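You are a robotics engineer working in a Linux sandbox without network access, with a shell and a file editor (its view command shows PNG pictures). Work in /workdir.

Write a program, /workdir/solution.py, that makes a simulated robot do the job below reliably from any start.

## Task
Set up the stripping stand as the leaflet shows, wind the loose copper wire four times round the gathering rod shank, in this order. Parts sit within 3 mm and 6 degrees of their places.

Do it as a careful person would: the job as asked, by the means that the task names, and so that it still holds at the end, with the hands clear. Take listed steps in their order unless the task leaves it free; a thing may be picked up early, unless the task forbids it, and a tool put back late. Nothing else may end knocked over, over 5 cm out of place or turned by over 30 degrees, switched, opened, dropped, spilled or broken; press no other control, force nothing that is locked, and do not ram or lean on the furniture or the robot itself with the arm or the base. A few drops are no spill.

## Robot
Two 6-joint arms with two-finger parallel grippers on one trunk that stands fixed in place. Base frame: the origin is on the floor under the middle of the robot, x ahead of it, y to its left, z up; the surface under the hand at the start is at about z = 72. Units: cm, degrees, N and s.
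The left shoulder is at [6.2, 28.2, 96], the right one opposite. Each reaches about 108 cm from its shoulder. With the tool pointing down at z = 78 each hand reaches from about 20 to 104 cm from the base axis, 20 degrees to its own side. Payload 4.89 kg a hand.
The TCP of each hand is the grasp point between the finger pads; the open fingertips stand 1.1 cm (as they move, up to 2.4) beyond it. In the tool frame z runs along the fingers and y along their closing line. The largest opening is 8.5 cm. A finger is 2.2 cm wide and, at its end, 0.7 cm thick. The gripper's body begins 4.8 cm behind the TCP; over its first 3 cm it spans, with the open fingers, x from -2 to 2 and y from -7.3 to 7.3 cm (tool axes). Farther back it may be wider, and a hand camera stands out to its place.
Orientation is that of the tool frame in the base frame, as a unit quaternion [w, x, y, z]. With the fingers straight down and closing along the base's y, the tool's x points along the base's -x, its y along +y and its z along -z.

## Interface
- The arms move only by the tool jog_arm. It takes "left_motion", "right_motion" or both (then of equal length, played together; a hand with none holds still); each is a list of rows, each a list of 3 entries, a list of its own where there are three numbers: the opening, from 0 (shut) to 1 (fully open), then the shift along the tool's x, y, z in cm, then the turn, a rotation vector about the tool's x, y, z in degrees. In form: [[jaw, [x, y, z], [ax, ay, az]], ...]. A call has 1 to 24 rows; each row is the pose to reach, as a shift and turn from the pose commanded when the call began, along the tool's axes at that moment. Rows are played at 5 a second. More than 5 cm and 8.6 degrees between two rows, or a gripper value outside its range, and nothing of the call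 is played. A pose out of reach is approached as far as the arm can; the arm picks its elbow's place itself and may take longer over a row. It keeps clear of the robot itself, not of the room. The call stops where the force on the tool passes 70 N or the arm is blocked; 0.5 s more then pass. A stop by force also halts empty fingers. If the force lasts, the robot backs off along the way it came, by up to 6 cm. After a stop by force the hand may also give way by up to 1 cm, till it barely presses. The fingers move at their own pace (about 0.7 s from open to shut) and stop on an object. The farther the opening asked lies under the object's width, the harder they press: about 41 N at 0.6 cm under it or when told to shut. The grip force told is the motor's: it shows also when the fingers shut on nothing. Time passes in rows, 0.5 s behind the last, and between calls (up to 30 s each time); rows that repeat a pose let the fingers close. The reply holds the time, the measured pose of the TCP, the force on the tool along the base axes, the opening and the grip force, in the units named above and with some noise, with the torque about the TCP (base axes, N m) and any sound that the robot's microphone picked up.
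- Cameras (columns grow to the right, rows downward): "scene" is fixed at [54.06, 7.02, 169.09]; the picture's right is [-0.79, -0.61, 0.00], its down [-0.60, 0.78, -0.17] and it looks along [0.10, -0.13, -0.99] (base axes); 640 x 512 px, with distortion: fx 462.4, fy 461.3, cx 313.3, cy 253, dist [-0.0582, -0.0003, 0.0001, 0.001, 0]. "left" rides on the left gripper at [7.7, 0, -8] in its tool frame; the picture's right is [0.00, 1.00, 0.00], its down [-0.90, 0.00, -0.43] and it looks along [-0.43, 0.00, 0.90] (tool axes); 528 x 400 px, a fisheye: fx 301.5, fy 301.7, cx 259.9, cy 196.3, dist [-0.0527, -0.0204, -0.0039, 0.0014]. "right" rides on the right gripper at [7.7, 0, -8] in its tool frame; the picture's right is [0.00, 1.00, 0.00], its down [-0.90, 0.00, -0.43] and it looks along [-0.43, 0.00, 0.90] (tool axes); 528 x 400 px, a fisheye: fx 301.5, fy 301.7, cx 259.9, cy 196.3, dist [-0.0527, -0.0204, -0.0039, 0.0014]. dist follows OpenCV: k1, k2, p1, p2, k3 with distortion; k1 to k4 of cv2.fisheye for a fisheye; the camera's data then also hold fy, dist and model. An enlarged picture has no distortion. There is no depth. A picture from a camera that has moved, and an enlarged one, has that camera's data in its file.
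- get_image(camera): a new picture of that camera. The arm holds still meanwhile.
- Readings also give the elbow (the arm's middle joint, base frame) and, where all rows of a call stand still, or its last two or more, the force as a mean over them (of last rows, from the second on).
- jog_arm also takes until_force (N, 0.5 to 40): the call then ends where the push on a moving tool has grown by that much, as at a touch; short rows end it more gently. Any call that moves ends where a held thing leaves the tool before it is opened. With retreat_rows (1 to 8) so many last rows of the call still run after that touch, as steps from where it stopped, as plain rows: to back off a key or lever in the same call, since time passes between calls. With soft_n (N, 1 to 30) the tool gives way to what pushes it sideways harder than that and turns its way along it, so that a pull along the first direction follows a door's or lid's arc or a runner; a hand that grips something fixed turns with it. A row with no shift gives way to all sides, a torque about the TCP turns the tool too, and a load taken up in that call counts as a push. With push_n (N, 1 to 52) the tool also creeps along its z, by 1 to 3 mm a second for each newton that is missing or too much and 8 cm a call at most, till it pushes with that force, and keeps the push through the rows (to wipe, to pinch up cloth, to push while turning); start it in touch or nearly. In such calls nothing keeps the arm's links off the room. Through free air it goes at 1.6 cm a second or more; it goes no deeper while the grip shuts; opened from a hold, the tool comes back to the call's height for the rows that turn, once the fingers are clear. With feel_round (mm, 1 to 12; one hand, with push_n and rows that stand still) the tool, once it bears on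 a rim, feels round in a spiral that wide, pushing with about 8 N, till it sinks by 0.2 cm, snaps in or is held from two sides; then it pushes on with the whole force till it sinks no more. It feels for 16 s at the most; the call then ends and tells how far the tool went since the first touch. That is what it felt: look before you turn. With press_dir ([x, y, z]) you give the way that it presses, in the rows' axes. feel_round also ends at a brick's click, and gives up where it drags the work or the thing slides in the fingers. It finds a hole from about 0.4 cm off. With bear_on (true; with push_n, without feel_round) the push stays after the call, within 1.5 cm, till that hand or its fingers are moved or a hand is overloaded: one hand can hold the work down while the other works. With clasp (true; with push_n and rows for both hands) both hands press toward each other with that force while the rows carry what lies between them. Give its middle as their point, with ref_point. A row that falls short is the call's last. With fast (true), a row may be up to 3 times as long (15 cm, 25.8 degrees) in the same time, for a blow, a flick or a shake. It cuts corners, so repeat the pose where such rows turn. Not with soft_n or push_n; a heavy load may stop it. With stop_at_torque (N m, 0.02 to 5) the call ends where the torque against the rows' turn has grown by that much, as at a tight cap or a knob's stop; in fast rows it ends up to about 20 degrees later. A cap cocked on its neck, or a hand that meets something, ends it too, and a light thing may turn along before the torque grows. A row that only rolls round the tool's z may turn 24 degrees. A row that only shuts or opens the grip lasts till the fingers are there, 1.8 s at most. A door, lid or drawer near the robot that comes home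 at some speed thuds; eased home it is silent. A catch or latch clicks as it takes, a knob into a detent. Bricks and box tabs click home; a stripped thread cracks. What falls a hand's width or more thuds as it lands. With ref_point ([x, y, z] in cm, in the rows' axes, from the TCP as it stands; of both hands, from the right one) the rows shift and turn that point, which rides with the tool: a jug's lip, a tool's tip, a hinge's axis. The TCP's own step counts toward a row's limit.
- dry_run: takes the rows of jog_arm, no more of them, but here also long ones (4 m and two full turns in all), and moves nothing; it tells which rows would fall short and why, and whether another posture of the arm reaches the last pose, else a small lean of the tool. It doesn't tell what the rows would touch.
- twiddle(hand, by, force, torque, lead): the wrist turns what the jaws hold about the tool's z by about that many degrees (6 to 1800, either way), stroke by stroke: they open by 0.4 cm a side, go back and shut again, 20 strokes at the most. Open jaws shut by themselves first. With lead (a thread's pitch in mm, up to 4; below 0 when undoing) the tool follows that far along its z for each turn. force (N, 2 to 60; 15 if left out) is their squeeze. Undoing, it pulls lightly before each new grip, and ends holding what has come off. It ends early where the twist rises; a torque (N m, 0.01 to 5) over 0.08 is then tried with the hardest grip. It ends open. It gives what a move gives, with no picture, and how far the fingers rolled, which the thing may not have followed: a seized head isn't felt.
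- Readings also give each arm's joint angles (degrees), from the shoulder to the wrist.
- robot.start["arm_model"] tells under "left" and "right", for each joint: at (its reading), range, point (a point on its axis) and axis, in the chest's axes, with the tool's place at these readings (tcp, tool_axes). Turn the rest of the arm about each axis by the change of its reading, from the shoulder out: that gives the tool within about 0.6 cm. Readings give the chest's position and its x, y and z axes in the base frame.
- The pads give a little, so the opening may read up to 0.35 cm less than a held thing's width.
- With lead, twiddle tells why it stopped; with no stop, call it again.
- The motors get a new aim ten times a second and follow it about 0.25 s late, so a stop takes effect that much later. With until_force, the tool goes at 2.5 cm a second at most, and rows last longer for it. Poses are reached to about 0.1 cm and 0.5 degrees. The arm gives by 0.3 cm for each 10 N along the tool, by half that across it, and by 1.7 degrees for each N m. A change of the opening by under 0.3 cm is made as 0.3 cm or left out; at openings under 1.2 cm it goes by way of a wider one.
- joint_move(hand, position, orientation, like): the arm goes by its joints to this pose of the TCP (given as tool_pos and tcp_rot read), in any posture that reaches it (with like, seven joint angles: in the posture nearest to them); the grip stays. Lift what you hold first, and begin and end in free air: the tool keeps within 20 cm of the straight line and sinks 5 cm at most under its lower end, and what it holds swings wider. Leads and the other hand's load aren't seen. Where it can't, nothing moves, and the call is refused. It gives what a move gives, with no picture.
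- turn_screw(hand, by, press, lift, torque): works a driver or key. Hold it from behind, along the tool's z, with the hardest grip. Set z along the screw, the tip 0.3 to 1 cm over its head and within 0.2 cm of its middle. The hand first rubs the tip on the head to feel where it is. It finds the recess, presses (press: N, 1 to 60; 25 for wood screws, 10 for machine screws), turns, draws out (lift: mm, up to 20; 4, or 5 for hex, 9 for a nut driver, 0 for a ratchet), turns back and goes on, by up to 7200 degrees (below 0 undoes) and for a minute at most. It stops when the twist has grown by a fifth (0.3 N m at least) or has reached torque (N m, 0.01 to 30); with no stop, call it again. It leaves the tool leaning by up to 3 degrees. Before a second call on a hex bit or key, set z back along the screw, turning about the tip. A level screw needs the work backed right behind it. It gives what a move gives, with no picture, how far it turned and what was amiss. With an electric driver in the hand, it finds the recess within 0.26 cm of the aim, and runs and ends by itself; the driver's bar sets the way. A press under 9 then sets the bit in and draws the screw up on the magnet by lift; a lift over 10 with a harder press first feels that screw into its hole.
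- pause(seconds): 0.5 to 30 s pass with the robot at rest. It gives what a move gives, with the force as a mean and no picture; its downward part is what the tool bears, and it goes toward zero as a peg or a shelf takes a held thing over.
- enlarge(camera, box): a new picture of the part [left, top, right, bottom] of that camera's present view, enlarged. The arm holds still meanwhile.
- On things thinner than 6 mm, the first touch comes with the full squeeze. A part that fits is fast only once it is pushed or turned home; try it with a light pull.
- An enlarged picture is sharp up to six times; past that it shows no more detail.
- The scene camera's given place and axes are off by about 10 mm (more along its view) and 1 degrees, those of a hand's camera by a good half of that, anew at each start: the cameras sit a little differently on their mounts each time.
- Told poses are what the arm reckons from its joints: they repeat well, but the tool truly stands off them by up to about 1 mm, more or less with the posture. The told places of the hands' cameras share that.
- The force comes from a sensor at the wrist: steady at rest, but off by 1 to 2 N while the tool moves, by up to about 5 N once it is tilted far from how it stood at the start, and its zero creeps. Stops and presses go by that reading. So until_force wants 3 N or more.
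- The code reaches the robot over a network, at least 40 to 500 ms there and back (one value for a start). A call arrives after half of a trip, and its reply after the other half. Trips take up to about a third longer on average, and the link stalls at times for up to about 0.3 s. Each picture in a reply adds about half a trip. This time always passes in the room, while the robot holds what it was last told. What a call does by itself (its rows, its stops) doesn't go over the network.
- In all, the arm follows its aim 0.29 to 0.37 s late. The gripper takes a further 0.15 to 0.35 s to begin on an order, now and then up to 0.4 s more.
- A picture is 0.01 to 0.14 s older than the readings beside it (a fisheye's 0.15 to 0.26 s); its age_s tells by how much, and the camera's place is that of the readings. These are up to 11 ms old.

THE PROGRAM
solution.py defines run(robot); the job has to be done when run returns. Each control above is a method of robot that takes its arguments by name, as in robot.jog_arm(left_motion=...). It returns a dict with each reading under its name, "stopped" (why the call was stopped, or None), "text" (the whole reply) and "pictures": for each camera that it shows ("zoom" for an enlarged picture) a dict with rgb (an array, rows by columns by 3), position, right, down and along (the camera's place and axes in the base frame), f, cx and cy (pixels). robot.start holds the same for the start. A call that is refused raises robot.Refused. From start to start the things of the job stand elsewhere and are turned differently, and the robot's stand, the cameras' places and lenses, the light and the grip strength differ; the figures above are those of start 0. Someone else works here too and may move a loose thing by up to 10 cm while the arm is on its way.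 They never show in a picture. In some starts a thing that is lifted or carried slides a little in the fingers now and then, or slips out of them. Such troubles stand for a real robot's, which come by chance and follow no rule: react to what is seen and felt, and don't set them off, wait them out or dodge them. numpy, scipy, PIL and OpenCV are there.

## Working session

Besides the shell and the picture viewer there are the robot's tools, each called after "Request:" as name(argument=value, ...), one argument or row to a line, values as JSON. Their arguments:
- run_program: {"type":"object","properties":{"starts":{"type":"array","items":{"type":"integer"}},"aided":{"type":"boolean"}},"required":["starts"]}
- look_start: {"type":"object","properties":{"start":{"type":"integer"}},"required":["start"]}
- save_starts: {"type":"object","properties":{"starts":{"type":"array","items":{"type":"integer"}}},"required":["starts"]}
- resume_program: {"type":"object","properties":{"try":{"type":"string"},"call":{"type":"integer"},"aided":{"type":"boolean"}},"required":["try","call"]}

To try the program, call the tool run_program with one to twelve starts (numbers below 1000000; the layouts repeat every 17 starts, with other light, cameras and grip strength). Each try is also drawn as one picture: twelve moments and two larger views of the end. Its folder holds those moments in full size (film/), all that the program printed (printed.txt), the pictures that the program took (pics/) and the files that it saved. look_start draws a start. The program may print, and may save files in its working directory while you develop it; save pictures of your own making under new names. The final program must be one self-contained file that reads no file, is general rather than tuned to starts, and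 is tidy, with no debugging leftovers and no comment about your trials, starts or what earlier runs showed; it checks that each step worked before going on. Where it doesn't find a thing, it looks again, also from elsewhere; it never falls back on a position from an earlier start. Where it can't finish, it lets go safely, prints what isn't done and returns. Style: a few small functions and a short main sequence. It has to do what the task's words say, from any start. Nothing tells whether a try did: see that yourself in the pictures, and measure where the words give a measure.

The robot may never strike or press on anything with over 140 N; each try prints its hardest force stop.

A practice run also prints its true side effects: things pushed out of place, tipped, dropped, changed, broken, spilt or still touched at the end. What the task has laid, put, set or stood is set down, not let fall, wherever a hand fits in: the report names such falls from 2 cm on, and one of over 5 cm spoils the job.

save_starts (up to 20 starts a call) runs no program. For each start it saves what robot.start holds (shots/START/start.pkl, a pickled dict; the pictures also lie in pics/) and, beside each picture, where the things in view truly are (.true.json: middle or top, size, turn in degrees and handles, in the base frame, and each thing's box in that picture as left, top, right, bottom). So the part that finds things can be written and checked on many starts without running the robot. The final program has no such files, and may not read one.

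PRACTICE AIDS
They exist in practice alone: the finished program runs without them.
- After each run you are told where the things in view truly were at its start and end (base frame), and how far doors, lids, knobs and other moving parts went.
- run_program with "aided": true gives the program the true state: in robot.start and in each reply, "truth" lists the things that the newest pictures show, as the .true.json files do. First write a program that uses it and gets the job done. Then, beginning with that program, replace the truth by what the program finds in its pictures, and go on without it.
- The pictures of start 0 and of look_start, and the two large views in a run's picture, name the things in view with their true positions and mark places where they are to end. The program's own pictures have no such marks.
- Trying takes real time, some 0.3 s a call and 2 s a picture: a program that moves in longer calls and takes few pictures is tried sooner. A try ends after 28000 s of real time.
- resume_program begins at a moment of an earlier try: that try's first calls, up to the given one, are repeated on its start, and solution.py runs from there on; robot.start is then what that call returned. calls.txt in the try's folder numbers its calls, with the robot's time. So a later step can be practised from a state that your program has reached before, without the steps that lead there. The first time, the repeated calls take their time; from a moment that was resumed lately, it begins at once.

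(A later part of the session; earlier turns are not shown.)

```bash
cd /workdir && cat src/p5.py src/p9.py; cat devw.sh build.sh; cat tmp/snip2.py
```

```text
# ---------------------------------------------------------------- seeing the wire

STRIDE = 0.25  # between the points of a traced wire


def copper_lines(view):
    """For each pixel: how much it looks like a lone, thin copper line, up to 1, and the cosine
    and sine of twice that line's angle."""
    red, offsets = view.colour[..., 0] - view.colour[..., 2], grid(*[range(-8, 9)] * 2, [0])
    angles, lines = np.arange(0, 180, 15), []
    for angle in angles:
        across, along = (offsets @ heading(turn - angle) for turn in (0, 90))
        kernels = [np.exp(-along ** 2 / 18 - (across - at) ** 2 / 0.6) for at in (0, -2.8, 2.8)]
        middle, *sides = [cv2.filter2D(red, -1, k.reshape(17, 17) / k.sum()) for k in kernels]
        lines.append(np.maximum(middle - np.max(sides, 0), 0))
    strength = np.tanh(np.max(lines, 0) / 0.07)
    strength = np.maximum(strength - cv2.GaussianBlur(strength, (0, 0), 7), 0)
    return np.dstack([strength, np.stack(lines, -1) ** 3 @ heading(2 * angles)[:, :2]]).astype(np.float32)


def shows_wire(view, lines, points, ways):
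    """How well the view shows a wire that runs through each point in each of the ways."""
    strength, cosine, sine = np.nan_to_num(view.sample(points, lines)).T
    seen = heading(np.degrees(np.arctan2(sine, cosine)) / 2) @ view.frame[:3, :3].T
    normals = unit(np.cross(points - place_of(view.frame), seen))
    return np.sqrt(strength)[:, None] * np.exp(-(normals @ ways.T / 0.35) ** 2)


def wire_points(views, solids):
    """Points outside of the solids that may be wire, its way at each, and how well it shows."""
    sights, cloud = [(view, copper_lines(view)) for view in views], []
    for view, lines in sights:
        pixels = RANDOM.permutation(np.argwhere(lines[..., 0] > 0.3)[:, ::-1])[:1500]
        rays = np.c_[(pixels - view.centre) / view.focal, np.ones(len(pixels))] @ view.frame[:3, :3].T
        drops = np.arange(TABLE + 0.3, TABLE + 19, 0.07) - view.frame[2, 3]
        points = place_of(view.frame) + (rays / rays[:, 2:])[:, None] * drops[:, None]
        support = sum(np.nan_to_num(other.sample(points, seen)[..., 0]) ** 0.5 for other, seen in sights)
        cloud.extend(points[range(len(points)), support.argmax(1)])
    cloud, ways = np.reshape(cloud, (-1, 3)), unit(RANDOM.normal(size=(400, 3)))
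    cloud = cloud[gaps(cloud, solids) > 0]
    support = np.sort([shows_wire(*sight, cloud, ways) for sight in sights], 0)[-6:].mean(0)
    kept = best_in_cells(cloud, support.max(1), 0.15)[:1200]
    return cloud[kept], ways[support[kept].argmax(1)], support[kept].max(1)


def free_end(cloud, ways, support, anchor):
    """The longest clear run of wire that leads out of the anchor box, as points up to its tip."""
    steps = cloud[:, None] - cloud
    lengths, aside = norm(steps, axis=-1), norm(np.cross(steps, ways), axis=-1)
    doubt = (np.maximum(0.82 - support, 0) / 0.25) ** 2 + (aside / (0.15 + 0.5 * lengths)) ** 2 / 2
    costs = lengths * (0.02 + doubt + doubt.T + lengths ** 2) * (lengths < 2)
    roots = np.flatnonzero(gaps(cloud, [anchor]) < 0)
    spent, before, _ = dijkstra(costs, False, roots, True, min_only=True)
    runs = {}
    for i in np.argsort(spent)[:np.isfinite(spent).sum()]:
        runs[i] = runs.get(before[i], []) + [i]
    return cloud[max(runs.values(), key=lambda run: lengths[run[1:], run[:-1]].sum() - spent[run[-1]], default=[])]


def follow_wire(bench, views, anchor, solids):
    """The free end as evenly spaced points; where it runs to the edge of the views, more are taken."""
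    middles, clouds = [place_of(bench.board @ STAND_MIDDLE)], [wire_points(views, solids)]
    while len(run := free_end(*map(np.concatenate, zip(*clouds)), anchor)):
        if norm(run[-1] - middles, axis=1).min() < 11 or len(middles) > 2:
            along = np.r_[0, np.cumsum(norm(np.diff(run, axis=0), axis=1))]
            return np.column_stack([np.interp(np.arange(0, along[-1], STRIDE), along, axis) for axis in run.T])
        middles.append(run[-1])
        clouds.append(wire_points(close_views(bench, ALL_ROUND, run[-1]), solids))
    return run


def trace_wire(bench, views):
    """The wire's free end, from the coil or else from the armature, and its sweeps round the rod.

    The turns that the coil hides are counted by how far the wire has been led.
    """
    def sweeps_of(points):
        return np.unwrap(bearing(transform(inv(rod.seat), points)), period=360)

    *_, rod, armature = bench.parts
    solids = bench.solids()
    if abs(bench.sweep) > 360:
        feed = rod.seat @ pose((5, 0, -1.5)), (4.5, 4, 4.5)
        run = follow_wire(bench, views, (rod.pose, (1.1, 1.1, 8)), solids + [feed])
        if STRIDE * len(run) > 13 + TURN_LENGTH * (LAST_SWEEP - abs(bench.sweep)) / 360:
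            raise Trouble("the wire has come off the rod")
        if len(run) > 3:
            return run, sweeps_of(run) + 360 * round((bench.sweep - np.median(sweeps_of(run))) / 360)
    run = follow_wire(bench, views, (armature.pose, (3.1, 3.1, 5)), solids)
    if STRIDE * len(run) < 9:
        raise Trouble("the wire's free end was not found")
    return run, sweeps_of(run)


def holds_wire(bench, hand):
    """Whether the hand's camera sees a copper line run sideways from the fingertips."""
    tip = hand.tip
    view = hand.look(tip + 2.5 * unit((place_of(bench.parts[2].seat) - tip) * (1, 1, 0)), 5)
    strength, level, _ = copper_lines(view).transpose(2, 0, 1)
    marks = (strength > 0.25) & (level > 0) & (view.rgb[..., 0] > 1.4 * view.rgb[..., 2] + 8)
    _, labels, sizes, _ = cv2.connectedComponentsWithStats(cv2.dilate(np.uint8(marks), np.ones((7, 7))))
    scale = view.focal / norm(tip - place_of(view.frame))
    near = norm(np.argwhere(marks)[:, ::-1] - view.pixels(tip[None]), axis=1) < 2.2 * scale
    return sizes[labels[marks][near], cv2.CC_STAT_WIDTH].max(initial=0) > 2.3 * scale


# ---------------------------------------------------------------- winding the wire

FULL_SWEEP = 360 * TURNS + 70  # a wire that merely passes the rod sweeps round it, too
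LAST_SWEEP = FULL_SWEEP + 125  # the wire springs back
TURN_LENGTH = 3.3
STRETCH = 0.8  # of a wire that is pulled till no more comes
COIL_HEIGHT = 4.8  # of the fingertips over the rod's middle
SLANT = 18  # of the fingers toward the rod
PINCH = 2.0  # the opening that goes over the wire


def pinches(run, i):
    """Tool poses whose fingertips shut on the wire at its point i, and how unwelcome each is.

    The fingers should slant along the wire, so that it leaves them at their end.
    """
    way = unit(run[min(i + 3, len(run) - 1)] - run[max(i - 3, 0)])
    *lean, flip, aside, depth = grid(*[range(-40, 41, 8)] * 2, [0], (0, 180), (0, -0.6, 0.6), (0.35, 0.05)).T
    lean = np.transpose(lean)
    way = way @ pose(turn=lean)[:, :3, :3]
    frames = tool(run[i] - np.outer(depth, Z), bearing(way) + flip, lean)
    lack = 35 - np.degrees(np.arcsin(way[:, 2]))
    return (frames @ pose(np.outer(aside, X) - fingertip(0) * Z),
            np.maximum(lack / 4, -lack / 20) + 8 * abs(aside) - 20 * depth + 0.02 * flip - 2 * i)


def plan_pinch(bench, run):
    """Chooses the hand, the pose and the point of the wire, as near to its tip as there is room."""
    options, solids = [], bench.solids()
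    for hand in bench.hands:
        strain = 2 * hand.effort(np.array(round_rod(bench, hand, [0, 120, 240], 16)), -1).max()
        for i in range(max(len(run) - 4, 2), 1, -2):
            frames, drawback = pinches(run, i)
            efforts = hand.effort(frames, 0) + strain + drawback
            options += [(efforts[k], hand, frames[k], i) for k in np.flatnonzero(np.isfinite(efforts))]
    for _, hand, frame, i in sorted(options, key=lambda option: option[0]):
        bodies = (transform(raised(frame, heights), hand_points(opening))
                  for heights, opening in ((0, PINCH), (0, 0), (np.arange(0.5, 7, 0.5), PINCH)))
        if all(clearance(body, solids[2:]) > 0.1 and clearance(body, solids[:2]) > -0.1 for body in bodies):
            return hand, frame, i
    raise Trouble("there is no room to pinch the wire")


def pinch(bench, run):
    """Pinches the wire; tells with which hand and where."""
    hand, frame, i = plan_pinch(bench, run)
    bench.park(bench.other(hand))
    hand.travel(hand.within_reach(raised(frame, 7)), bench.boxes(), jaw=PINCH)
    if hand.feel(frame, force=6, step=0.5) > 0.6:
        raise Trouble("something is in the way of the wire")
    hand.grip(0)
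    return hand, i


def round_rod(bench, hand, sweeps, radii):
    """Tool poses that have the fingertips at these sweeps and distances from the rod.

    The fingers slant toward the rod, so that the wire slips under their end and cannot ring them.
    Past the fourth turn the hand is upright and turns along: with their edges toward the rod,
    the fingers can come nearer to it.
    """
    rod, sweeps = bench.parts[2].seat, np.array(sweeps)
    yaws = np.clip(sweeps - np.clip(sweeps, -360 * TURNS, 360 * TURNS), -150 - 25 * hand.side, 150 - 25 * hand.side)
    outward = heading(sweeps + bearing(rod[:3, 0]))
    leans = np.clip((360 * TURNS - abs(sweeps)) / 5, 0, SLANT)[:, None] * np.cross(Z, outward)
    nearest = 1.65 / np.maximum(abs((outward * heading(yaws)).sum(1)), 0.69)
    points = place_of(rod) + np.clip(radii, nearest, 17.5)[:, None] * outward + COIL_HEIGHT * Z
    return [hand.within_reach(frame, fingertip(0)) for frame in tool(points, yaws, leans) @ pose(-fingertip(0) * Z)]


def distance_from_rod(bench, point):
    return norm((point - place_of(bench.parts[2].seat))[:2])


def draw_off(bench, hand, start, loose, least, needed):
    """Leads the pinched wire to at least this sweep, and draws out what is needed, or what comes.

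    loose is how far from the rod it reaches as it is. Tells the sweep and the reach after that.
    """
    sweep = np.copysign(max(abs(start), least), start)
    radii = np.linspace(distance_from_rod(bench, hand.tip), loose, 12)
    frames = round_rod(bench, hand, np.linspace(start, sweep, 12), np.maximum(radii, 4))
    hand.move(hand.within_reach(raised(hand.pose, frames[0][2, 3] - hand.pose[2, 3])), step=1.5)
    if sweep != start:
        hand.move(*frames, step=2.2)
    goal, = round_rod(bench, hand, [sweep], [max(needed, distance_from_rod(bench, hand.tip))])
    if (short := hand.feel(goal, force=4, step=0.5)) > STRETCH:
        short = hand.feel(goal, force=4, step=0.5)
    return sweep, distance_from_rod(bench, hand.tip) - min(short, STRETCH)


def lead_round(bench, hand, start, reach):
    """Leads the wire round the rod, ever nearer as it is used up; looks that it is still held."""
    sweeps = np.copysign(np.r_[abs(start), np.arange(abs(start) // 15 * 15 + 15, LAST_SWEEP, 15), LAST_SWEEP], start)
    radii = reach - TURN_LENGTH * abs(sweeps - start) / 360
    frames, seen = round_rod(bench, hand, sweeps, radii), [True]
    halts = np.flatnonzero((sweeps % 180 == 90) & (abs(sweeps - start) > 45) & (abs(sweeps) < 360 * TURNS))
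    for first, last in itertools.pairwise([0, *halts, len(sweeps) - 1]):
        bench.sweep = sweeps[last] - np.copysign(150, start)
        if hand.feel(*frames[first + 1:last + 1], force=6, step=2.2) > 0.8:
            raise Trouble("the wire has run short")
        seen.append(last not in halts or radii[last] < 4.5 or holds_wire(bench, hand))
        if not any(seen[-2:]):
            bench.sweep -= np.copysign(180, start)
            raise Trouble("the wire is not in the fingers")


def let_go_of_wire(bench, hand):
    """Opens as far as the rod allows, and slides off edgewise so as not to draw the rod out."""
    ahead, beside, _ = transform(inv(hand.pose), place_of(raised(bench.parts[2].seat, [COIL_HEIGHT])))[0]
    hand.grip(3.5 if abs(ahead) > 1.5 else np.clip(2 * abs(beside) - 3.4, 1.3, 3.5))
    away = -np.copysign(3.5, ahead) * unit(hand.pose[:3, 0] * (1, 1, 0))
    hand.feel(pose(away) @ hand.pose, force=8, step=0.5)
    hand.move(hand.within_reach(raised(hand.pose, 7)), step=2)


def wind_by_tip(bench, run, sweeps):
    """Pinches the free end and leads it round the rod. A tip that cannot be reached, and would
    hook the fingers, is only laid free."""
    hand, i = pinch(bench, run)
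    loose = STRIDE * i - distance_from_rod(bench, run[0])
    needed = 4 + TURN_LENGTH * (LAST_SWEEP - max(abs(sweeps[i]), 200)) / 360
    try:
        if STRIDE * (len(run) - i) > 2.6:
            draw_off(bench, hand, sweeps[i], max(loose, 7), 110, 9)
        else:
            lead_round(bench, hand, *draw_off(bench, hand, sweeps[i], loose, 200, needed))
    finally:
        let_go_of_wire(bench, hand)


def wind(bench):
    """Winds the wire till it is seen to lie round the rod, with all parts true before and after."""
    for _ in range(4):
        run, sweeps = trace_wire(bench, true_up(bench))
        bench.wound = abs(np.median(sweeps)) > FULL_SWEEP
        if bench.wound:
            return
        wind_by_tip(bench, run, sweeps)
    raise Trouble("the wire did not stay on the rod")


# ---------------------------------------------------------------- the job

def set_up_and_wind(bench):
    for part in bench.parts:
        if not part.seated:
            seat(bench, part)
    wind(bench)


def persist(bench, step, tries):
    """Does a step, and tells whether it worked. After a trouble, it looks over the table anew."""
    for attempt in range(tries):
        try:
            if attempt and bench.parts:
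                survey(bench, bench.overview())
            step(bench)
            return True
        except Trouble as trouble:
            print(f"Trouble: {trouble}.")
    return False


def undone(bench):
    """What is left of the job, in words."""
    faults = [] if bench.parts else ["the stand is not set up"]
    for part in bench.parts:
        if not part.seated:
            faults.append(f"the {part.kind.name} is not seated")
        elif part.offset > 0.3:
            faults.append(f"the {part.kind.name} sits {10 * part.offset:.1f} mm off its place")
    return faults if bench.wound else faults + ["the wire is not wound"]


def run(robot):
    bench = Bench(robot)
    if persist(bench, find_board, 4):
        persist(bench, set_up_and_wind, 20)
    with contextlib.suppress(Trouble):
        bench.park()
    faults = undone(bench)
    print(f"Not done: {', '.join(faults)}." if faults else "The stand is set up and the wire is wound.")
#!/bin/sh
# devw.sh snippet.py run_glob : embeds every state of the matching runs; here(robot) restores the one that fits the resumed time
cd /workdir; python3 - "$2" > tmp/state.py <<'P'
import sys,glob,pickle,re
S=[]
for d in [d for g in sys.argv[1].split() for d in glob.glob(g)]:
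    for f in glob.glob(d+'/state_*.pkl'):
        n=int(re.findall(r'(\d+)\.pkl',f)[0])
        if n>90:
            t=[l.split()[1] for l in open(d+'/calls.txt') if l.split()[0]==str(n)][0]
            S.append((float(t),pickle.load(open(f,'rb')),f))
print('STATES = pickle.loads(%r)' % pickle.dumps(S))
print('''def here(robot):
    bench = restore(robot, STATES[0][1]); t = robot.start['time_s']
    s = min(STATES, key=lambda s: abs(s[0] + 0.8 - t)); print(s[2], s[0], t)
    return restore(robot, s[1])''')
P
./build.sh harness.py tmp/state.py "$1"
#!/bin/sh
# build.sh [extra files...]: main.py from the parts, solution.py with the harness
cd /workdir; cat src/p[1-9].py > main.py; cp main.py core.py; cat main.py "$@" > solution.py; python3 -c "import ast;ast.parse(open('solution.py').read())"; wc -l main.py
def _run(robot):
    bench = here(robot)
    try:
        persist(bench, set_up_and_wind, 2); print(undone(bench))
    finally:
        closeups(bench); bench.park()
```

```bash
cd /workdir && cat src/p1.py src/p3.py; cat harness.py; cat tk.py
```

```text
"""Sets up the stripping stand and winds the armature's loose wire round the gathering rod.

Lengths are in cm and angles in degrees. A pose is a 4x4 matrix, in the base frame unless
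said otherwise. A thing's own frame lies in its middle, with z along its upright or its axle.
"""
import contextlib
import functools
import itertools

import cv2
import numpy as np
from numpy.linalg import inv, norm
from scipy.optimize import least_squares
from scipy.sparse.csgraph import dijkstra
from scipy.spatial.transform import Rotation

TURNS = 4
TABLE = 72.0
X, Y, Z = np.eye(3)
RANDOM = np.random.default_rng(0)


class Trouble(Exception):
    """A step did not work out."""


# ---------------------------------------------------------------- geometry

def pose(place=(0, 0, 0), turn=(0, 0, 0)):
    """The pose, or the poses, with this place and this rotation vector."""
    place, turn = np.broadcast_arrays(np.asarray(place, float), np.asarray(turn, float))
    frame = np.zeros(place.shape[:-1] + (4, 4))
    axes = Rotation.from_rotvec(np.radians(turn).reshape(-1, 3)).as_matrix()
    frame[..., :3, :3] = axes.reshape(place.shape + (3,))
    frame[..., :3, 3], frame[..., 3, 3] = place, 1
    return frame


def turned(axis, angle):
    return pose(turn=np.multiply.outer(angle, axis))


def raised(frame, height):
    return pose(np.multiply.outer(height, Z)) @ frame


def place_of(frame):
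    return frame[..., :3, 3]


def turn_of(frame):
    return Rotation.from_matrix(frame[..., :3, :3]).as_rotvec(degrees=True)


def transform(frame, points):
    return points @ frame[..., :3, :3].swapaxes(-1, -2) + frame[..., None, :3, 3]


def unit(vectors):
    return vectors / (norm(vectors, axis=-1, keepdims=True) + 1e-9)


def heading(angle):
    return np.stack([np.cos(np.radians(angle)), np.sin(np.radians(angle)), 0 * angle], -1)


def bearing(vectors):
    return np.degrees(np.arctan2(vectors[..., 1], vectors[..., 0]))


def wrapped(angle):
    return (angle + 180) % 360 - 180


def grid(*ticks):
    return np.stack(np.meshgrid(*ticks, indexing="ij"), -1).reshape(-1, len(ticks))


def filled(frame, half, step=1.0):
    """Points that fill a box."""
    return transform(frame, grid(*[np.linspace(-h, h, int(2 * h / step) + 2) for h in half]))


def gaps(points, boxes):
    """How far each point is from the nearest of the boxes, each a pose and half sizes."""
    nearest = np.full(points.shape[:-1], 99.0)
    for frame, half in boxes:
        beyond = np.abs(transform(inv(frame), points)) - half
        nearest = np.minimum(nearest, norm(np.maximum(beyond, 0), axis=-1) + np.minimum(beyond.max(-1), 0))
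    return nearest


def clearance(points, boxes):
    return gaps(points, boxes).min()


def best_in_cells(points, scores, cell):
    """The numbers of the points that are the best in their cells of a grid, the best of all first."""
    order = np.argsort(-scores)
    return order[np.sort(np.unique(points[order] // cell, axis=0, return_index=True)[1])]


# ---------------------------------------------------------------- the things

TABLE_BOX = (pose((70, 0, TABLE - 20)), (90, 150, 20))
WHOLE = (-99, 99)  # a span of z that takes in all of a thing


class Kind:
    """A sort of thing: its size, samples of its outline, and how it shows in a picture.

    Each of its tints weighs the step in log colour across the outline, any_tint the step's size.
    rests lists the heights, tilts and rolls at which it may stand or lie, the usual one first.
    marks are pairs of points that differ by a tint. A round thing has a profile of (z, radius),
    and may have bands of (z, radius, tint) where its colour changes along the axle.
    standing is the span of z that shows while its foot is in a socket. grip is the z at which
    it is taken, and slack how much wider than the thing the fingers open for that.
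    """

    def __init__(self, name, half, tints, rests, marks=(), profile=None, bands=(),
                 any_tint=0.0, grip=0.0, slack=1.1):
        self.name, self.half, self.rests, self.any_tint = name, np.array(half), rests, any_tint
        self.tints, self.marks, self.grip, self.slack = np.array(tints).T, np.array(marks), grip, slack
        self.bands = np.array([np.hstack(band) for band in bands])
        self.standing = (2.1 - half[2], 99) if name in ("fork", "rod") else WHOLE
        core = self.half if profile is None else [profile[0][1]] * 2 + [half[2]]
        edges = []
        for axis, size in zip((X, Y, Z), core):
            if axis[2] and profile is not None:
                edges += [[*axis, *axis * z, 0, 0, 0, radius] for z, radius in profile]
            else:
                spread = np.linspace(-0.75, 0.75, int(np.clip(1.7 * size, 2, 7))) * size
                edges += [[*axis, *axis * at, *core, 0] for at in spread]
        edges = np.concatenate([edges, np.multiply(edges, [-1] * 3 + [1] * 7)])
        self.axis, self.base, self.core, self.radius = np.split(edges, [3, 6, 9], axis=1)


BRIGHT, RED, GREEN, YELLOW = np.array([(0.5, 0.5, 0.5), (2.5, 0, -2.5), (-3.5, 3.5, 0), (1, 3, -4)])
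BOARD = Kind("board", (8, 11, 1.4), [RED], [(1.4, 0, 0)],
             marks=[[(x, y + 2, 1.4), (x, y, 1.4), BRIGHT]
                    for x, y in ((3.5, 5.85), (3.5, -5.85), (-5, 1))])
FORK_BLOCK = Kind("fork block", (5, 3, 1.1), [YELLOW], [(1.1, 0, 0)])
ROD_BLOCK = Kind("rod block", (3.5, 3.5, 1.4), [YELLOW], [(1.4, 0, 0)])
FORK = Kind("fork", (1.3, 0.4, 4.2), [GREEN],
            [(5.2, 0, 0), (4.2, 0, 0), (0.4, 90, 90), (3.2, 90, 90), (1.3, 90, 0), (4.1, 90, 0),
             (2.0, 70, 90), (2.0, 110, 90)],
            marks=[[(x, 0, z), (0, 0, z), GREEN] for x in (-1, 1) for z in (3.0, 3.7)], grip=1.5)
ROD = Kind("rod", (0.5, 0.5, 7.75), [(-3.2, -0.8, 1), -1.3 * RED],
           [(8.55, 0, 0), (0.5, 90, 0), (3.3, 90, 0), (2.2, 77, 0), (5.5, 68, 0)],
           profile=[(z, 0.5 if abs(z) < 7 else 0.3) for z in np.linspace(-7.65, 7.65, 15)], grip=4.2)
ARMATURE = Kind("armature", (1.8, 1.8, 7.75), [(-0.1, -0.3, -0.3)],
                [(1.8, 90, 0), (4.6, 90, 0), (7.6, 90, 0), (3.4, 75, 0), (3.4, 105, 0),
                 (6.3, 66, 0), (6.3, 114, 0), (8.5, 45, 0), (8.5, 135, 0)],
                profile=[(-7.4, 0.35), (-6.9, 0.35), (-6.2, 0.4), (-5.4, 0.55), (-4.6, 0.72),
                         (-3.8, 1.25), (-3.3, 1.55), (-2.6, 1.75), (-1.5, 1.65), (0.3, 1.65),
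                         (1.8, 1.75), (2.7, 1.6), (3.2, 1.4), (4.2, 1.15), (5.0, 1.1), (5.7, 1.15),
                         (6.4, 0.53), (6.8, 0.53), (7.4, 0.33)],
                marks=[[-0.6 * Z, 4.7 * Z, RED], [-5.1 * Z, 5.1 * Z, BRIGHT], [-5.1 * Z, -3.7 * Z, BRIGHT]],
                bands=[(-5.75, 0.45, YELLOW), (-4.2, 0.8, -BRIGHT), (-3.03, 1.7, -RED), (-2.11, 1.7, RED),
                       (1.21, 1.7, -RED), (2.41, 1.7, RED), (6.07, 0.55, BRIGHT), (7.04, 0.45, -YELLOW)],
                any_tint=0.8, slack=2.0)

# Places in the board's frame; its x points from the rod's hole toward the forks.
SCREWS = grid((-6.5, 6.5), (-9.5, 9.5), (1.48,))
FORK_SEATS = pose([(3.5, 5.85, 3.6), (3.5, -5.85, 3.6)])
ROD_SEAT = pose((-5, 1, 7.15))
ARMATURE_SEAT = pose((3.5, 0.55, 6.2), 90 * X) @ turned(Z, -90)


# ---------------------------------------------------------------- the hands

DOWN = np.diag([-1.0, 1.0, -1.0, 1.0])
CAMERA = pose((7.7, 0, -8)) @ turned(Y, -25.46) @ turned(Z, 90)


def tool(place, yaw=0.0, lean=(0, 0, 0)):
    """A tool that points down, is turned by yaw and then leans by a rotation vector."""
    return pose(place, lean) @ turned(Z, yaw) @ DOWN


def fingertip(opening):
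    """How far the fingertips stand beyond the TCP."""
    return 2.4 - 1.3 * (opening / 8.5) ** 2.6


def hand_boxes(frame, opening):
    tip, pad = fingertip(opening), opening / 2
    parts = [((0, 0, -6.3), (2, 3.75, 1.5)), ((0, 0, -11.5), (3.6, 4.2, 3.7)),
             ((0, 0, -21), (4.8, 4.8, 6)), ((8.2, 0, -9.6), (2, 1.8, 2.2)), ((5, 0, -12), (2.5, 1, 1))]
    for side in (-1, 1):
        parts += [((0, side * (pad + 0.35), tip - 0.3), (1.1, 0.35, 0.3)),
                  ((0, side * (pad + 0.7), tip - 2.3), (1.1, 0.7, 1.7)),
                  ((0, side * (pad + 1.9), tip - 5), (1.7, 1.9, 1)),
                  ((0, side * (pad / 4 + 4.6), tip - 8), (1.7, 1.7, 2))]
    return [(frame @ pose(middle), half) for middle, half in parts]


@functools.cache
def hand_points(opening):
    return np.concatenate([filled(frame, half, 0.5 * min(half) + 0.5)
                           for frame, half in hand_boxes(pose(), opening)])


class Hand:
    """One arm with its gripper and camera."""

    def __init__(self, robot, name, readings):
        self.robot, self.name, self.readings = robot, name, readings
        self.side = 1 if name == "left" else -1
        self.shoulder = np.array([6, 42 * self.side, 96])
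        self.home = tool((48, 44 * self.side, 104), -20 * self.side)
        self.jaw, self.mount = self.opening, pose()

    @property
    def pose(self):
        frame = pose(self.readings[self.name + "_tool_pos"])
        frame[:3, :3] = Rotation.from_quat(np.roll(self.readings[self.name + "_tcp_rot"], -1)).as_matrix()
        return frame

    @property
    def opening(self):
        return self.readings[self.name + "_opening"]

    @property
    def tip(self):
        """Where the fingertips are when they are shut."""
        return place_of(self.pose @ pose(fingertip(0) * Z))

    def posture(self, frame):
        """The arm's stretch, the swing and the roll of its wrist, and the tool's yaw and lean."""
        along = frame[..., :3, 2]
        wrist = place_of(frame) - 24.23 * along - self.shoulder
        offset = np.arcsin(12.75 / np.maximum(norm(wrist[..., :2], axis=-1), 13))
        azimuth = bearing(wrist) + self.side * np.degrees(offset)
        ahead, beside = heading(azimuth), heading(azimuth + 90)
        forearm = wrist - 10 * unit(np.cross(along, beside))
        lean = unit(np.cross(along, Z)) * np.degrees(np.arccos(np.clip(-along[..., 2:], -1, 1)))
        roll = wrapped(bearing(-(pose(turn=-lean) @ frame)[..., :3, 0]) - azimuth)
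        stretch = np.hypot((forearm * ahead).sum(-1), forearm[..., 2])
        return stretch, (along * beside).sum(-1), roll, azimuth + roll, lean

    def effort(self, frame, spare=1.0):
        """How awkward a pose is; endless too near the arm's limits or the other hand's home."""
        stretch, swing, roll, _, lean = self.posture(frame)
        lean, across = norm(lean, axis=-1), np.maximum(-self.side * frame[..., 1, 3], 0)
        apart = norm((frame @ (0, 0, -12, 1))[..., :2] - self.home[:2, 3] * (1, -1), axis=-1)
        room = np.min([stretch - 27, (80.4 - stretch) / 1.2, (0.95 - abs(swing)) / 0.07,
                       (168 - abs(roll)) / 10, (71 - lean) / 8, apart - 22], 0)
        return np.where(room > spare, (lean / 20) ** 2 + (roll / 110) ** 2 + (across / 18) ** 2, np.inf)

    def within_reach(self, frame, pivot=0.0):
        """The pose, leaning outward about a point on the tool's z as far as the reach needs."""
        point = pose(place_of(frame) + pivot * frame[:3, 2])
        axis = unit(np.cross(place_of(frame) - self.shoulder, Z))
        for angle in range(45):
            leaning = point @ turned(axis, angle) @ inv(point) @ frame
            if self.posture(leaning)[0] < 80.5:
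                break
        return leaning

    def between(self, *stations, step=4.0):
        """Poses on straight ways between the stations, along which the wrist stays in its range."""
        way = []
        for start, end in zip(stations, stations[1:]):
            (*_, yaw0, lean0), (*_, yaw1, lean1) = self.posture(start), self.posture(end)
            count = max(norm(place_of(end - start)) / step, (abs(yaw1 - yaw0) + norm(lean1 - lean0)) / 6.5)
            ends = np.r_[place_of(start), yaw0, lean0], np.r_[place_of(end), yaw1, lean1]
            way += [self.within_reach(tool(at[:3], at[3], at[4:]))
                    for at in np.linspace(*ends, int(count) + 2)[1:]]
        return way

    def play(self, poses, **options):
        """Moves through the poses; tells whether the arm stopped on the way."""
        while len(poses):
            shifts = inv(self.pose) @ np.array(poses[:22])
            rows = [[min(self.jaw / 8.5, 1), place_of(s).tolist(), turn_of(s).tolist()] for s in shifts]
            try:
                self.readings.update(self.robot.jog_arm(**{self.name + "_motion": rows}, **options))
            except self.robot.Refused as refusal:
                raise Trouble(f"the {self.name} arm did not get there ({refusal})")
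            if self.readings["stopped"]:
                return True
            poses = poses[22:]
        return False

    def move(self, *stations, step=4.0):
        """Moves through free air by way of the stations, and comes to rest."""
        way = self.between(self.pose, *stations, step=step)
        if self.play(way + way[-1:]) or norm(place_of(self.pose - way[-1])) > 1.5:
            raise Trouble(f"the {self.name} arm was stopped on its way")

    def feel(self, *stations, force=5, step=0.3):
        """Moves gently until something is touched; tells how far short of the end it stopped."""
        self.play(self.between(self.pose, *stations, step=step), until_force=force)
        return norm(place_of(self.pose - stations[-1]))

    def grip(self, opening):
        self.jaw = opening
        self.play([self.pose])
        return self.opening

    def travel(self, goal, boxes, load=np.zeros((0, 3)), floor=0.0, step=4.0, jaw=None):
        """Goes up, across and down to the goal, as low as the boxes and the floor allow."""
        self.jaw = self.jaw if jaw is None else jaw
        start, body = self.pose, np.concatenate([hand_points(self.jaw), load])
        lowest = max(start[2, 3], goal[2, 3], floor)
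        for height in np.arange(lowest, lowest + 30, 2):
            top = [self.within_reach(raised(end, height - end[2, 3])) for end in (start, goal)]
            if all(clearance(transform(at, body), boxes) > 2 for at in self.between(*top)):
                return self.move(*top, goal, step=step)
        raise Trouble(f"the {self.name} hand has no free way")

    def look(self, target, size):
        """An enlarged picture that shows size cm to all sides of the target."""
        local = transform(inv(self.pose @ CAMERA), np.array([target]))[0]
        pixel = (260, 196) + 301 * unit(local[:2]) * np.arccos(unit(local)[2])
        reach = np.clip(301 * np.arctan(size / norm(local)), 30, 196)
        pixel = np.clip(pixel, reach, (527 - reach, 399 - reach))
        box = [int(edge) for edge in np.r_[pixel - reach, pixel + reach]]
        picture = self.robot.enlarge(camera=self.name, box=box)["pictures"]["zoom"]
        return View(picture, self.name, self.mount)

    def vantage(self, target, azimuth, pitch, distance, boxes):
        """A free pose, if any, from which the camera sees the target from about this direction.

        The first box only keeps the hand out; the others also block the sight.
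        """
        options, body = grid(range(-90, 91, 15), (0, 8, 16, 24), range(0, 25, 3)), hand_points(8.5)
        for turn, steeper, farther in sorted(options, key=lambda o: abs(o) @ (0.5, 0.6, 1)):
            frame = tool(target, azimuth + turn + 180) @ turned(Y, pitch + steeper - 72)
            back = (distance + farther) * (CAMERA @ turned(X, 7.5))[:3, 2]
            frame = frame @ pose(-place_of(CAMERA) - back)
            sight = np.linspace(target, place_of(frame @ CAMERA), 30)[7:]
            if (self.effort(frame) < np.inf and clearance(transform(frame, body), boxes) > 3
                    and clearance(sight, boxes[1:]) > 0.5):
                return frame
        return None


# ======== dev harness (never in the final program)
import pickle, time, traceback
np.set_printoptions(precision=2, suppress=True, linewidth=200)
LOG = dict(n=0, truth={}, calls=0, t0=time.time(), fits=0)
def say(*a):
    print(f"[{LOG['calls']}|{LOG['readings']['time_s']:.0f}]", *a, flush=True)
class Spy:
    def __init__(s, robot): s.robot = robot; s.start = robot.start; s.Refused = robot.Refused
    def __getattr__(s, name):
        def call(**k):
            r = getattr(s.robot, name)(**k); LOG['calls'] += 1
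            if r.get('truth'): LOG['truth'] = r['truth']
            if 'pictures' in r and r['pictures']: LOG['pic_truth'] = r.get('truth')
            extra = [x for x in r['text'].split('\n') if any(w in x.lower() for w in ('sound', 'thud', 'click', 'fell short', 'falls short', 'reach'))]
            if name == 'jog_arm' and (extra or r['stopped'] and 'until_force' not in k): say('   !', (r['stopped'] or '')[:110], [x[:140] for x in extra])
            if 'push_n' in k: say('   push:', r['stopped'], r['text'][:200].replace('\n', ' | ') if 'feel_round' in k else '', r['left_tool_pos' if 'left_motion' in k else 'right_tool_pos'])
            return r
        return call
_view = View.__init__
def view_init(self, picture, camera, mount):
    _view(self, picture, camera, mount); LOG['n'] += 1; self.n = LOG['n']; self.truth = LOG.get('pic_truth'); self.picture = {k: v for k, v in picture.items()}
View.__init__ = view_init
NAMES = {'fork': 'stand fork', 'rod': 'gathering rod', 'armature': 'scorched armature', 'fork block': 'slotted block', 'rod block': 'rod block'}
def versus(kind, T, views):
    c = [t for v in views[::-1] for t in (v.truth or []) if t['name'] == NAMES.get(kind.name)]
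    if not c: return ''
    t = min(c, key=lambda t: norm(place_of(T) - t['centre']))
    return f"err {place_of(T) - t['centre']} true yaw {t.get('yaw')} tilt {t.get('tilt')}"
def dump(tag, views, **k):
    LOG['fits'] += 1
    pickle.dump(dict(views=[(v.picture, v.camera, v.mount, v.truth) for v in views], **k), open(f"f{LOG['fits']:03d}_{tag}.pkl", 'wb'))
    return LOG['fits']
_search, _refine = search, refine
def search(kind, views, *a, **k):
    global refine
    refine = _refine
    T, s = _search(kind, views, *a, **k)
    refine = spy_refine
    n = dump('search', views, kind=kind.name, a=a, k=k, T=T) if len(kind.rests) > 1 else ''
    if len(kind.rests) > 1 and (a or LOG['calls'] > 45 or s < .45): say(f'search{n}', kind.name, f'{s:.2f}', place_of(T), 'z', T[:3, 2], versus(kind, T, views))
    return T, s
def spy_refine(kind, guess, views, spread, about=None, span=(-99, 99)):
    T, s = _refine(kind, guess, views, spread, about, span)
    n = dump('refine', views, kind=kind.name, guess=guess, spread=spread, about=about, span=span, T=T)
    say(f'  fit{n}', kind.name, s, 'moved', place_of(T - guess), turn_of(T @ inv(guess)).round(1), versus(kind, T, views))
    return T, s
refine = spy_refine
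_plan = plan
def plan(bench, part, aim):
    t = time.time(); hand = _plan(bench, part, aim)
    if hand is None: say('no plan'); return None
    a, b = hand.posture(part.pose @ part.hold), hand.posture(placing(bench, hand, part))
    say('plan', hand.name, f'w {part.width} pick yaw {a[3]:.0f} lean {a[4].round()} place yaw {b[3]:.0f} lean {b[4].round()} {time.time() - t:.1f}s')
    return hand
_feel = Hand.feel
def feel(self, *st, **k):
    r = _feel(self, *st, **k)
    say(f'  feel {self.name} short {r:.2f}', self.readings[self.name + '_wrist_force'], self.opening)
    return r
Hand.feel = feel
_bench = Bench.__init__
def bench_init(self, robot):
    _bench(self, robot); LOG['readings'] = self.hands[0].readings; LOG['bench'] = self
Bench.__init__ = bench_init
def save_state(bench):
    pickle.dump(dict(board=bench.board, mounts=[h.mount for h in bench.hands], blocks=[b.pose for b in bench.blocks], parts=[(p.pose, p.seat, p.seated) for p in bench.parts], sweep=bench.sweep), open(f"state_{LOG['calls']}.pkl", 'wb'))
_seat, _wind, _persist = seat, wind, persist
def seat(bench, part):
    save_state(bench); say('===== seat', part.kind.name); _seat(bench, part)
def wind(bench):
    save_state(bench); say('===== wind'); LOG['winds'] = LOG.get('winds', 0) + 1
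    if LOG['winds'] > 3: raise SystemError('dev: enough')
    _wind(bench)
def persist(bench, step, tries): return _persist(bench, step, min(tries, 12))
def restore(robot, state):
    robot.start = robot.pause(seconds=0.5)
    bench = Bench(robot); bench.board = state['board']
    for h, m in zip(bench.hands, state['mounts']): h.mount = m
    bench.blocks = [Thing(k, p) for k, p in zip((FORK_BLOCK, ROD_BLOCK), state['blocks'])]
    for k, (p, s, d) in zip((FORK, FORK, ROD, ARMATURE), state['parts']):
        bench.parts.append(Thing(k, p, s)); bench.parts[-1].seated = d
    return bench
_run = run
def run(robot):
    try:
        _run(Spy(robot))
    except Exception:
        print(traceback.format_exc()[-300:])
    say('end', f"real {time.time() - LOG['t0']:.0f}s", 'pictures', LOG['n'])
_say = say
def say(*a):
    s = ' '.join(map(str, a))
    (LOG.get('f') or LOG.setdefault('f', open('log.txt', 'w'))).write(f"[{LOG['calls']}|{LOG['readings']['time_s']:.0f}] {s}\n"); LOG['f'].flush()
    if LOG.get('loud') or s.startswith(('end', '*')) or s.startswith('   !') and 'it sank' not in s: _say(s[:200])
def true_offsets(bench, views):
    t = [x for v in views[::-1] for x in v.truth or []]
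    out = []
    for p in bench.parts:
        c = [np.array(x['centre']) - place_of(p.seat) for x in t if x['name'] == NAMES[p.kind.name]]
        out.append(min(c, key=norm)[:2].round(2).tolist() if c else None)
    return out
_inspect = inspect
def inspect(bench, parts, directions, **k):
    global refine
    if len(parts) > 1: refine = _refine
    V = _inspect(bench, parts, directions, **k)
    refine = spy_refine
    if len(parts) > 1:
        pickle.dump(dict(board=bench.board, mounts=[h.mount for h in bench.hands], blocks=[b.pose for b in bench.blocks], parts=[(p.pose, p.seat, p.seated) for p in bench.parts], sweep=bench.sweep), open(f"state_{LOG['calls']}.pkl", 'wb'))
        say('* seen', *['%.2f,%.2f' % tuple(place_of(p.pose - p.seat)[:2]) + '!' * (not p.seated) for p in parts], *(['true'] + ['%.2f,%.2f' % tuple(t or (9, 9)) for t in true_offsets(bench, V)[2:]] if V[0].truth else []))
    return V
_trace = trace_wire
def trace_wire(bench, views):
    n = dump('wire', views, board=bench.board, parts=[p.pose for p in bench.parts], seats=[p.seat for p in bench.parts], sweep=bench.sweep)
    run, sweeps = _trace(bench, views)
    say(f'* trace{n} len {len(run) / 4} sweep {sweeps[0]:.0f}..{sweeps[-1]:.0f} tip', transform(inv(bench.parts[2].seat), run[-1:])[0].round(1))
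    return run, sweeps
_pinch = pinch
def pinch(bench, run):
    hand, i = _pinch(bench, run); p = hand.posture(hand.pose)
    say(f'  pinch {hand.name} {(len(run) - i) / 4} from tip, yaw {p[3]:.0f} lean {p[4].round()}')
    return hand, i
_holds_wire = holds_wire
def holds_wire(bench, hand):
    look = hand.look; V = []
    hand.look = lambda *a: V.append(look(*a)) or V[-1]
    ok = _holds_wire(bench, hand); del hand.look
    tip = place_of(hand.pose @ pose(2.4 * Z))
    dump('held', V, tip=tip, rod=bench.parts[2].seat, sweep=bench.sweep, tool=hand.pose)
    say('  held', ok, round(bench.sweep), np.round(tip - place_of(bench.parts[2].seat), 1), hand.posture(hand.pose)[4].round(), hand.readings[hand.name + '_wrist_force'])
    return ok
_draw_off = draw_off
def draw_off(bench, hand, start, loose, *a):
    r = _draw_off(bench, hand, start, loose, *a); say(f'* drawn start {start:.0f} loose {loose:.1f} ->', np.round(r, 1), hand.readings[hand.name + '_wrist_force']); return r
def closeups(bench):
    rod = place_of(bench.parts[2].seat)
    dump('coil', [v for hand in bench.hands for v in bench.views(hand, rod + 2 * Z, 4.5, [(100, 35), (160, 35)], 22)])
_restore = restore
def restore(robot, state):
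    bench = _restore(robot, state); bench.sweep = state.get('sweep', 0.0); return bench
_check_grip = check_grip
def check_grip(hand, part):
    if not in_grip(hand, part): say('* opening', hand.opening, 'for', part.width)
    _check_grip(hand, part)
_fit_hold = fit_hold
def fit_hold(kind, guess, frame, side, own):
    global refine
    refine = _refine
    T, s = _fit_hold(kind, guess, frame, side, own)
    refine = spy_refine
    n = dump('refine', [side, own], kind=kind.name, guess=guess, spread=(0,) * 6, about=frame, span=None, T=T)
    say(f'  hold{n}', kind.name, f'{s:.2f}', 'moved', place_of(T - guess), turn_of(T @ inv(guess)).round(1), versus(kind, T, [side, own]))
    return T, s
# tk.py rundirs: rebuild calibration and the last truing rounds of a clean run; writes state_<call>.pkl
from devlib import *
import sys,re,multiprocessing as mp
cv2.setNumThreads(1)
def one(d):
    calls=[int(l.split()[0]) for l in open(d+'/calls.txt') if 'enlarge' in l]
    pics=sorted(glob.glob(d+'/pics/*_zoom.png'),key=lambda f:int(re.findall(r'(\d+)_zoom',f)[0]))
    assert len(pics)==len(calls),(len(pics),len(calls))
    J=[json.load(open(p[:-3]+'json')) for p in pics]
    def view(i,cam,m): return View(dict(J[i],rgb=cv2.imread(pics[i])[...,::-1]),cam,m)
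    L,R='left','right'
    wide=[view(i,c,pose()) for i,c in enumerate((L,L,R,R))]; close=[view(4+i,c,pose()) for i,c in enumerate((R,R,R,L,L,L))]
    b,_=search(BOARD,wide); b,m=calibrate(close,b)
    if b[0,0]<0: b=b@turned(Z,180)
    for v in wide: v.mount=m[v.camera]
    blocks=[search(k,wide)[0] for k in (FORK_BLOCK,ROD_BLOCK)]
    seats=[b@s for s in (*FORK_SEATS,ROD_SEAT,ARMATURE_SEAT)]
    P=np.array([j['position'] for j in J]); out=[d]
    ref=max((P[-8:],P[-16:-8]),key=lambda r:sum(norm(P[i:i+8]-r,axis=1).max()<4 for i in range(10,len(J)-7)))
    for i in range(10,len(J)-7):
        if norm(P[i:i+8]-ref,axis=1).max()<4:
            V=[register(view(i+k,c,m[c]),b) for k,c in enumerate([L]*4+[R]*4)]
            T=[refine(k,s,V,(.3,.3,.3,3,3,3),span=k.standing)[0] for k,s in zip((FORK,FORK,ROD,ARMATURE),seats)]
            T=[raised(t,s[2,3]-t[2,3]) for t,s in zip(T,seats)]
            pickle.dump(dict(board=b,mounts=[m[L],m[R]],blocks=blocks,parts=[(t,s,True) for t,s in zip(T,seats)],sweep=(1485. if int(d.split('start')[1])%17 in (6,11) else -1485.)*(calls[i]>170)),open(f'{d}/state_{calls[i+7]}.pkl','wb'))
            out.append(f'  {calls[i+7]} '+' '.join('%.2f,%.2f'%tuple(place_of(t-s)[:2]) for t,s in zip(T,seats))+'  rod lean %.1f,%.1f'%tuple(np.degrees(T[2][:2,2])))
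    return '\n'.join(out)
if __name__=='__main__':
    for s in mp.Pool(2).map(one,sys.argv[1:],1): print(s)
```

```bash
cd /workdir; cat tp.py; cat ed.py
```

```text
ctx6: run 036 (resume 033_57@143): long tail (pinch 6cm from tip) -> wire left with the hand; re-aimed view drove left hand into parked right hand (83N) -> keep-out in effort. 037 (033_62@146): commutator reseat works; strand taut, truing oscillates -> lift rod 1.5
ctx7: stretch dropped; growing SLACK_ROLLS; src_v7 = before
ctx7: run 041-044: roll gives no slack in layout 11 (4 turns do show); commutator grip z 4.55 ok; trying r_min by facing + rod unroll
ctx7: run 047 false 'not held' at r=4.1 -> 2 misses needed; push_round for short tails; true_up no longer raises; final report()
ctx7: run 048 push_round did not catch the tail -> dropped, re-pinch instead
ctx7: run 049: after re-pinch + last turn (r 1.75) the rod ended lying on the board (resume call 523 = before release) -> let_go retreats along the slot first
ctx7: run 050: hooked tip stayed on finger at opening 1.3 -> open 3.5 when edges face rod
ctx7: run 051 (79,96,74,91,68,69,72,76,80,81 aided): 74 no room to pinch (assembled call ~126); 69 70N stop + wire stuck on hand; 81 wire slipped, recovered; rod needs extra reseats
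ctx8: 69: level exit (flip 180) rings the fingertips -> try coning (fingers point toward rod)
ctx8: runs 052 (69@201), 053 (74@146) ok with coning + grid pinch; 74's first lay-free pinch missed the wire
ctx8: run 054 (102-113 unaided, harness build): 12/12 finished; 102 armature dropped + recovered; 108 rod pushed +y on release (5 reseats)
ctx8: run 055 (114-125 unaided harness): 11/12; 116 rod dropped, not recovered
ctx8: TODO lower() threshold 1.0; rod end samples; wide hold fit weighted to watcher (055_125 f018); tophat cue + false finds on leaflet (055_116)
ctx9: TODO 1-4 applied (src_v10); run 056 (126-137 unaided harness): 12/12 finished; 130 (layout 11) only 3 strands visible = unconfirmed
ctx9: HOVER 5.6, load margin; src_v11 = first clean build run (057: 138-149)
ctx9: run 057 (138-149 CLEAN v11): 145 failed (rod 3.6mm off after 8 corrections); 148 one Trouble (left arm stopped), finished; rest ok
# tp.py rundir call call ... : sheet of the program's pictures at those calls (or a-b ranges); 'last' = last 8
import sys,glob,re,cv2,numpy as np
d=sys.argv[1]
calls=[int(l.split()[0]) for l in open(d+'/calls.txt') if 'enlarge' in l]
pics=sorted(glob.glob(d+'/pics/*_zoom.png'),key=lambda f:int(re.findall(r'(\d+)_zoom',f)[0]))
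calls=calls[-len(pics):]
want=[]
for a in sys.argv[2:]:
    if a=='last': want+=calls[-8:]
    else:
        lo,hi=map(int,(a.split('-')*2)[:2]); want+=[c for c in calls if lo<=c<=hi]
ims=[]
for c in want:
    im=cv2.resize(cv2.imread(pics[calls.index(c)]),(500,500),interpolation=cv2.INTER_AREA); cv2.putText(im,str(c),(5,20),0,.7,(0,255,255),2); ims.append(im)
n=3; ims+=[0*ims[0]]*(-len(ims)%n)
cv2.imwrite('tmp/a.png',np.vstack([np.hstack(ims[i:i+n]) for i in range(0,len(ims),n)]))
def sub(p,a,b,new):
    s=open(p).read(); i=s.index(a); j=s.index(b,i) if b else len(s); open(p,'w').write(s[:i]+new+s[j:])
def rep(p,a,new):
    s=open(p).read(); assert s.count(a)==1,(a,s.count(a)); open(p,'w').write(s.replace(a,new))
```

```bash
cd /workdir && python3 tp.py runs/057_start145 last; ls runs/057_start145 runs/057_start140 runs/057_start148 | head -60; grep -n -i -v "enlarge" runs/057_start148/calls.txt | grep -i "stop\|block\|force" | cut -c1-200 | head -20
```

```text
runs/057_start140:
calls.txt
film
film.png
pics
printed.txt
solution.py
state_148.pkl
state_198.pkl
state_230.pkl
state_261.pkl
state_292.pkl
state_323.pkl
state_354.pkl

runs/057_start145:
calls.txt
film
film.png
pics
printed.txt
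solution.py
state_146.pkl
state_194.pkl
state_224.pkl
state_253.pkl
state_282.pkl
state_311.pkl
state_340.pkl
state_369.pkl
state_398.pkl
state_427.pkl
state_448.pkl

runs/057_start148:
calls.txt
film
film.png
pics
printed.txt
solution.py
state_174.pkl
state_251.pkl
state_309.pkl
```

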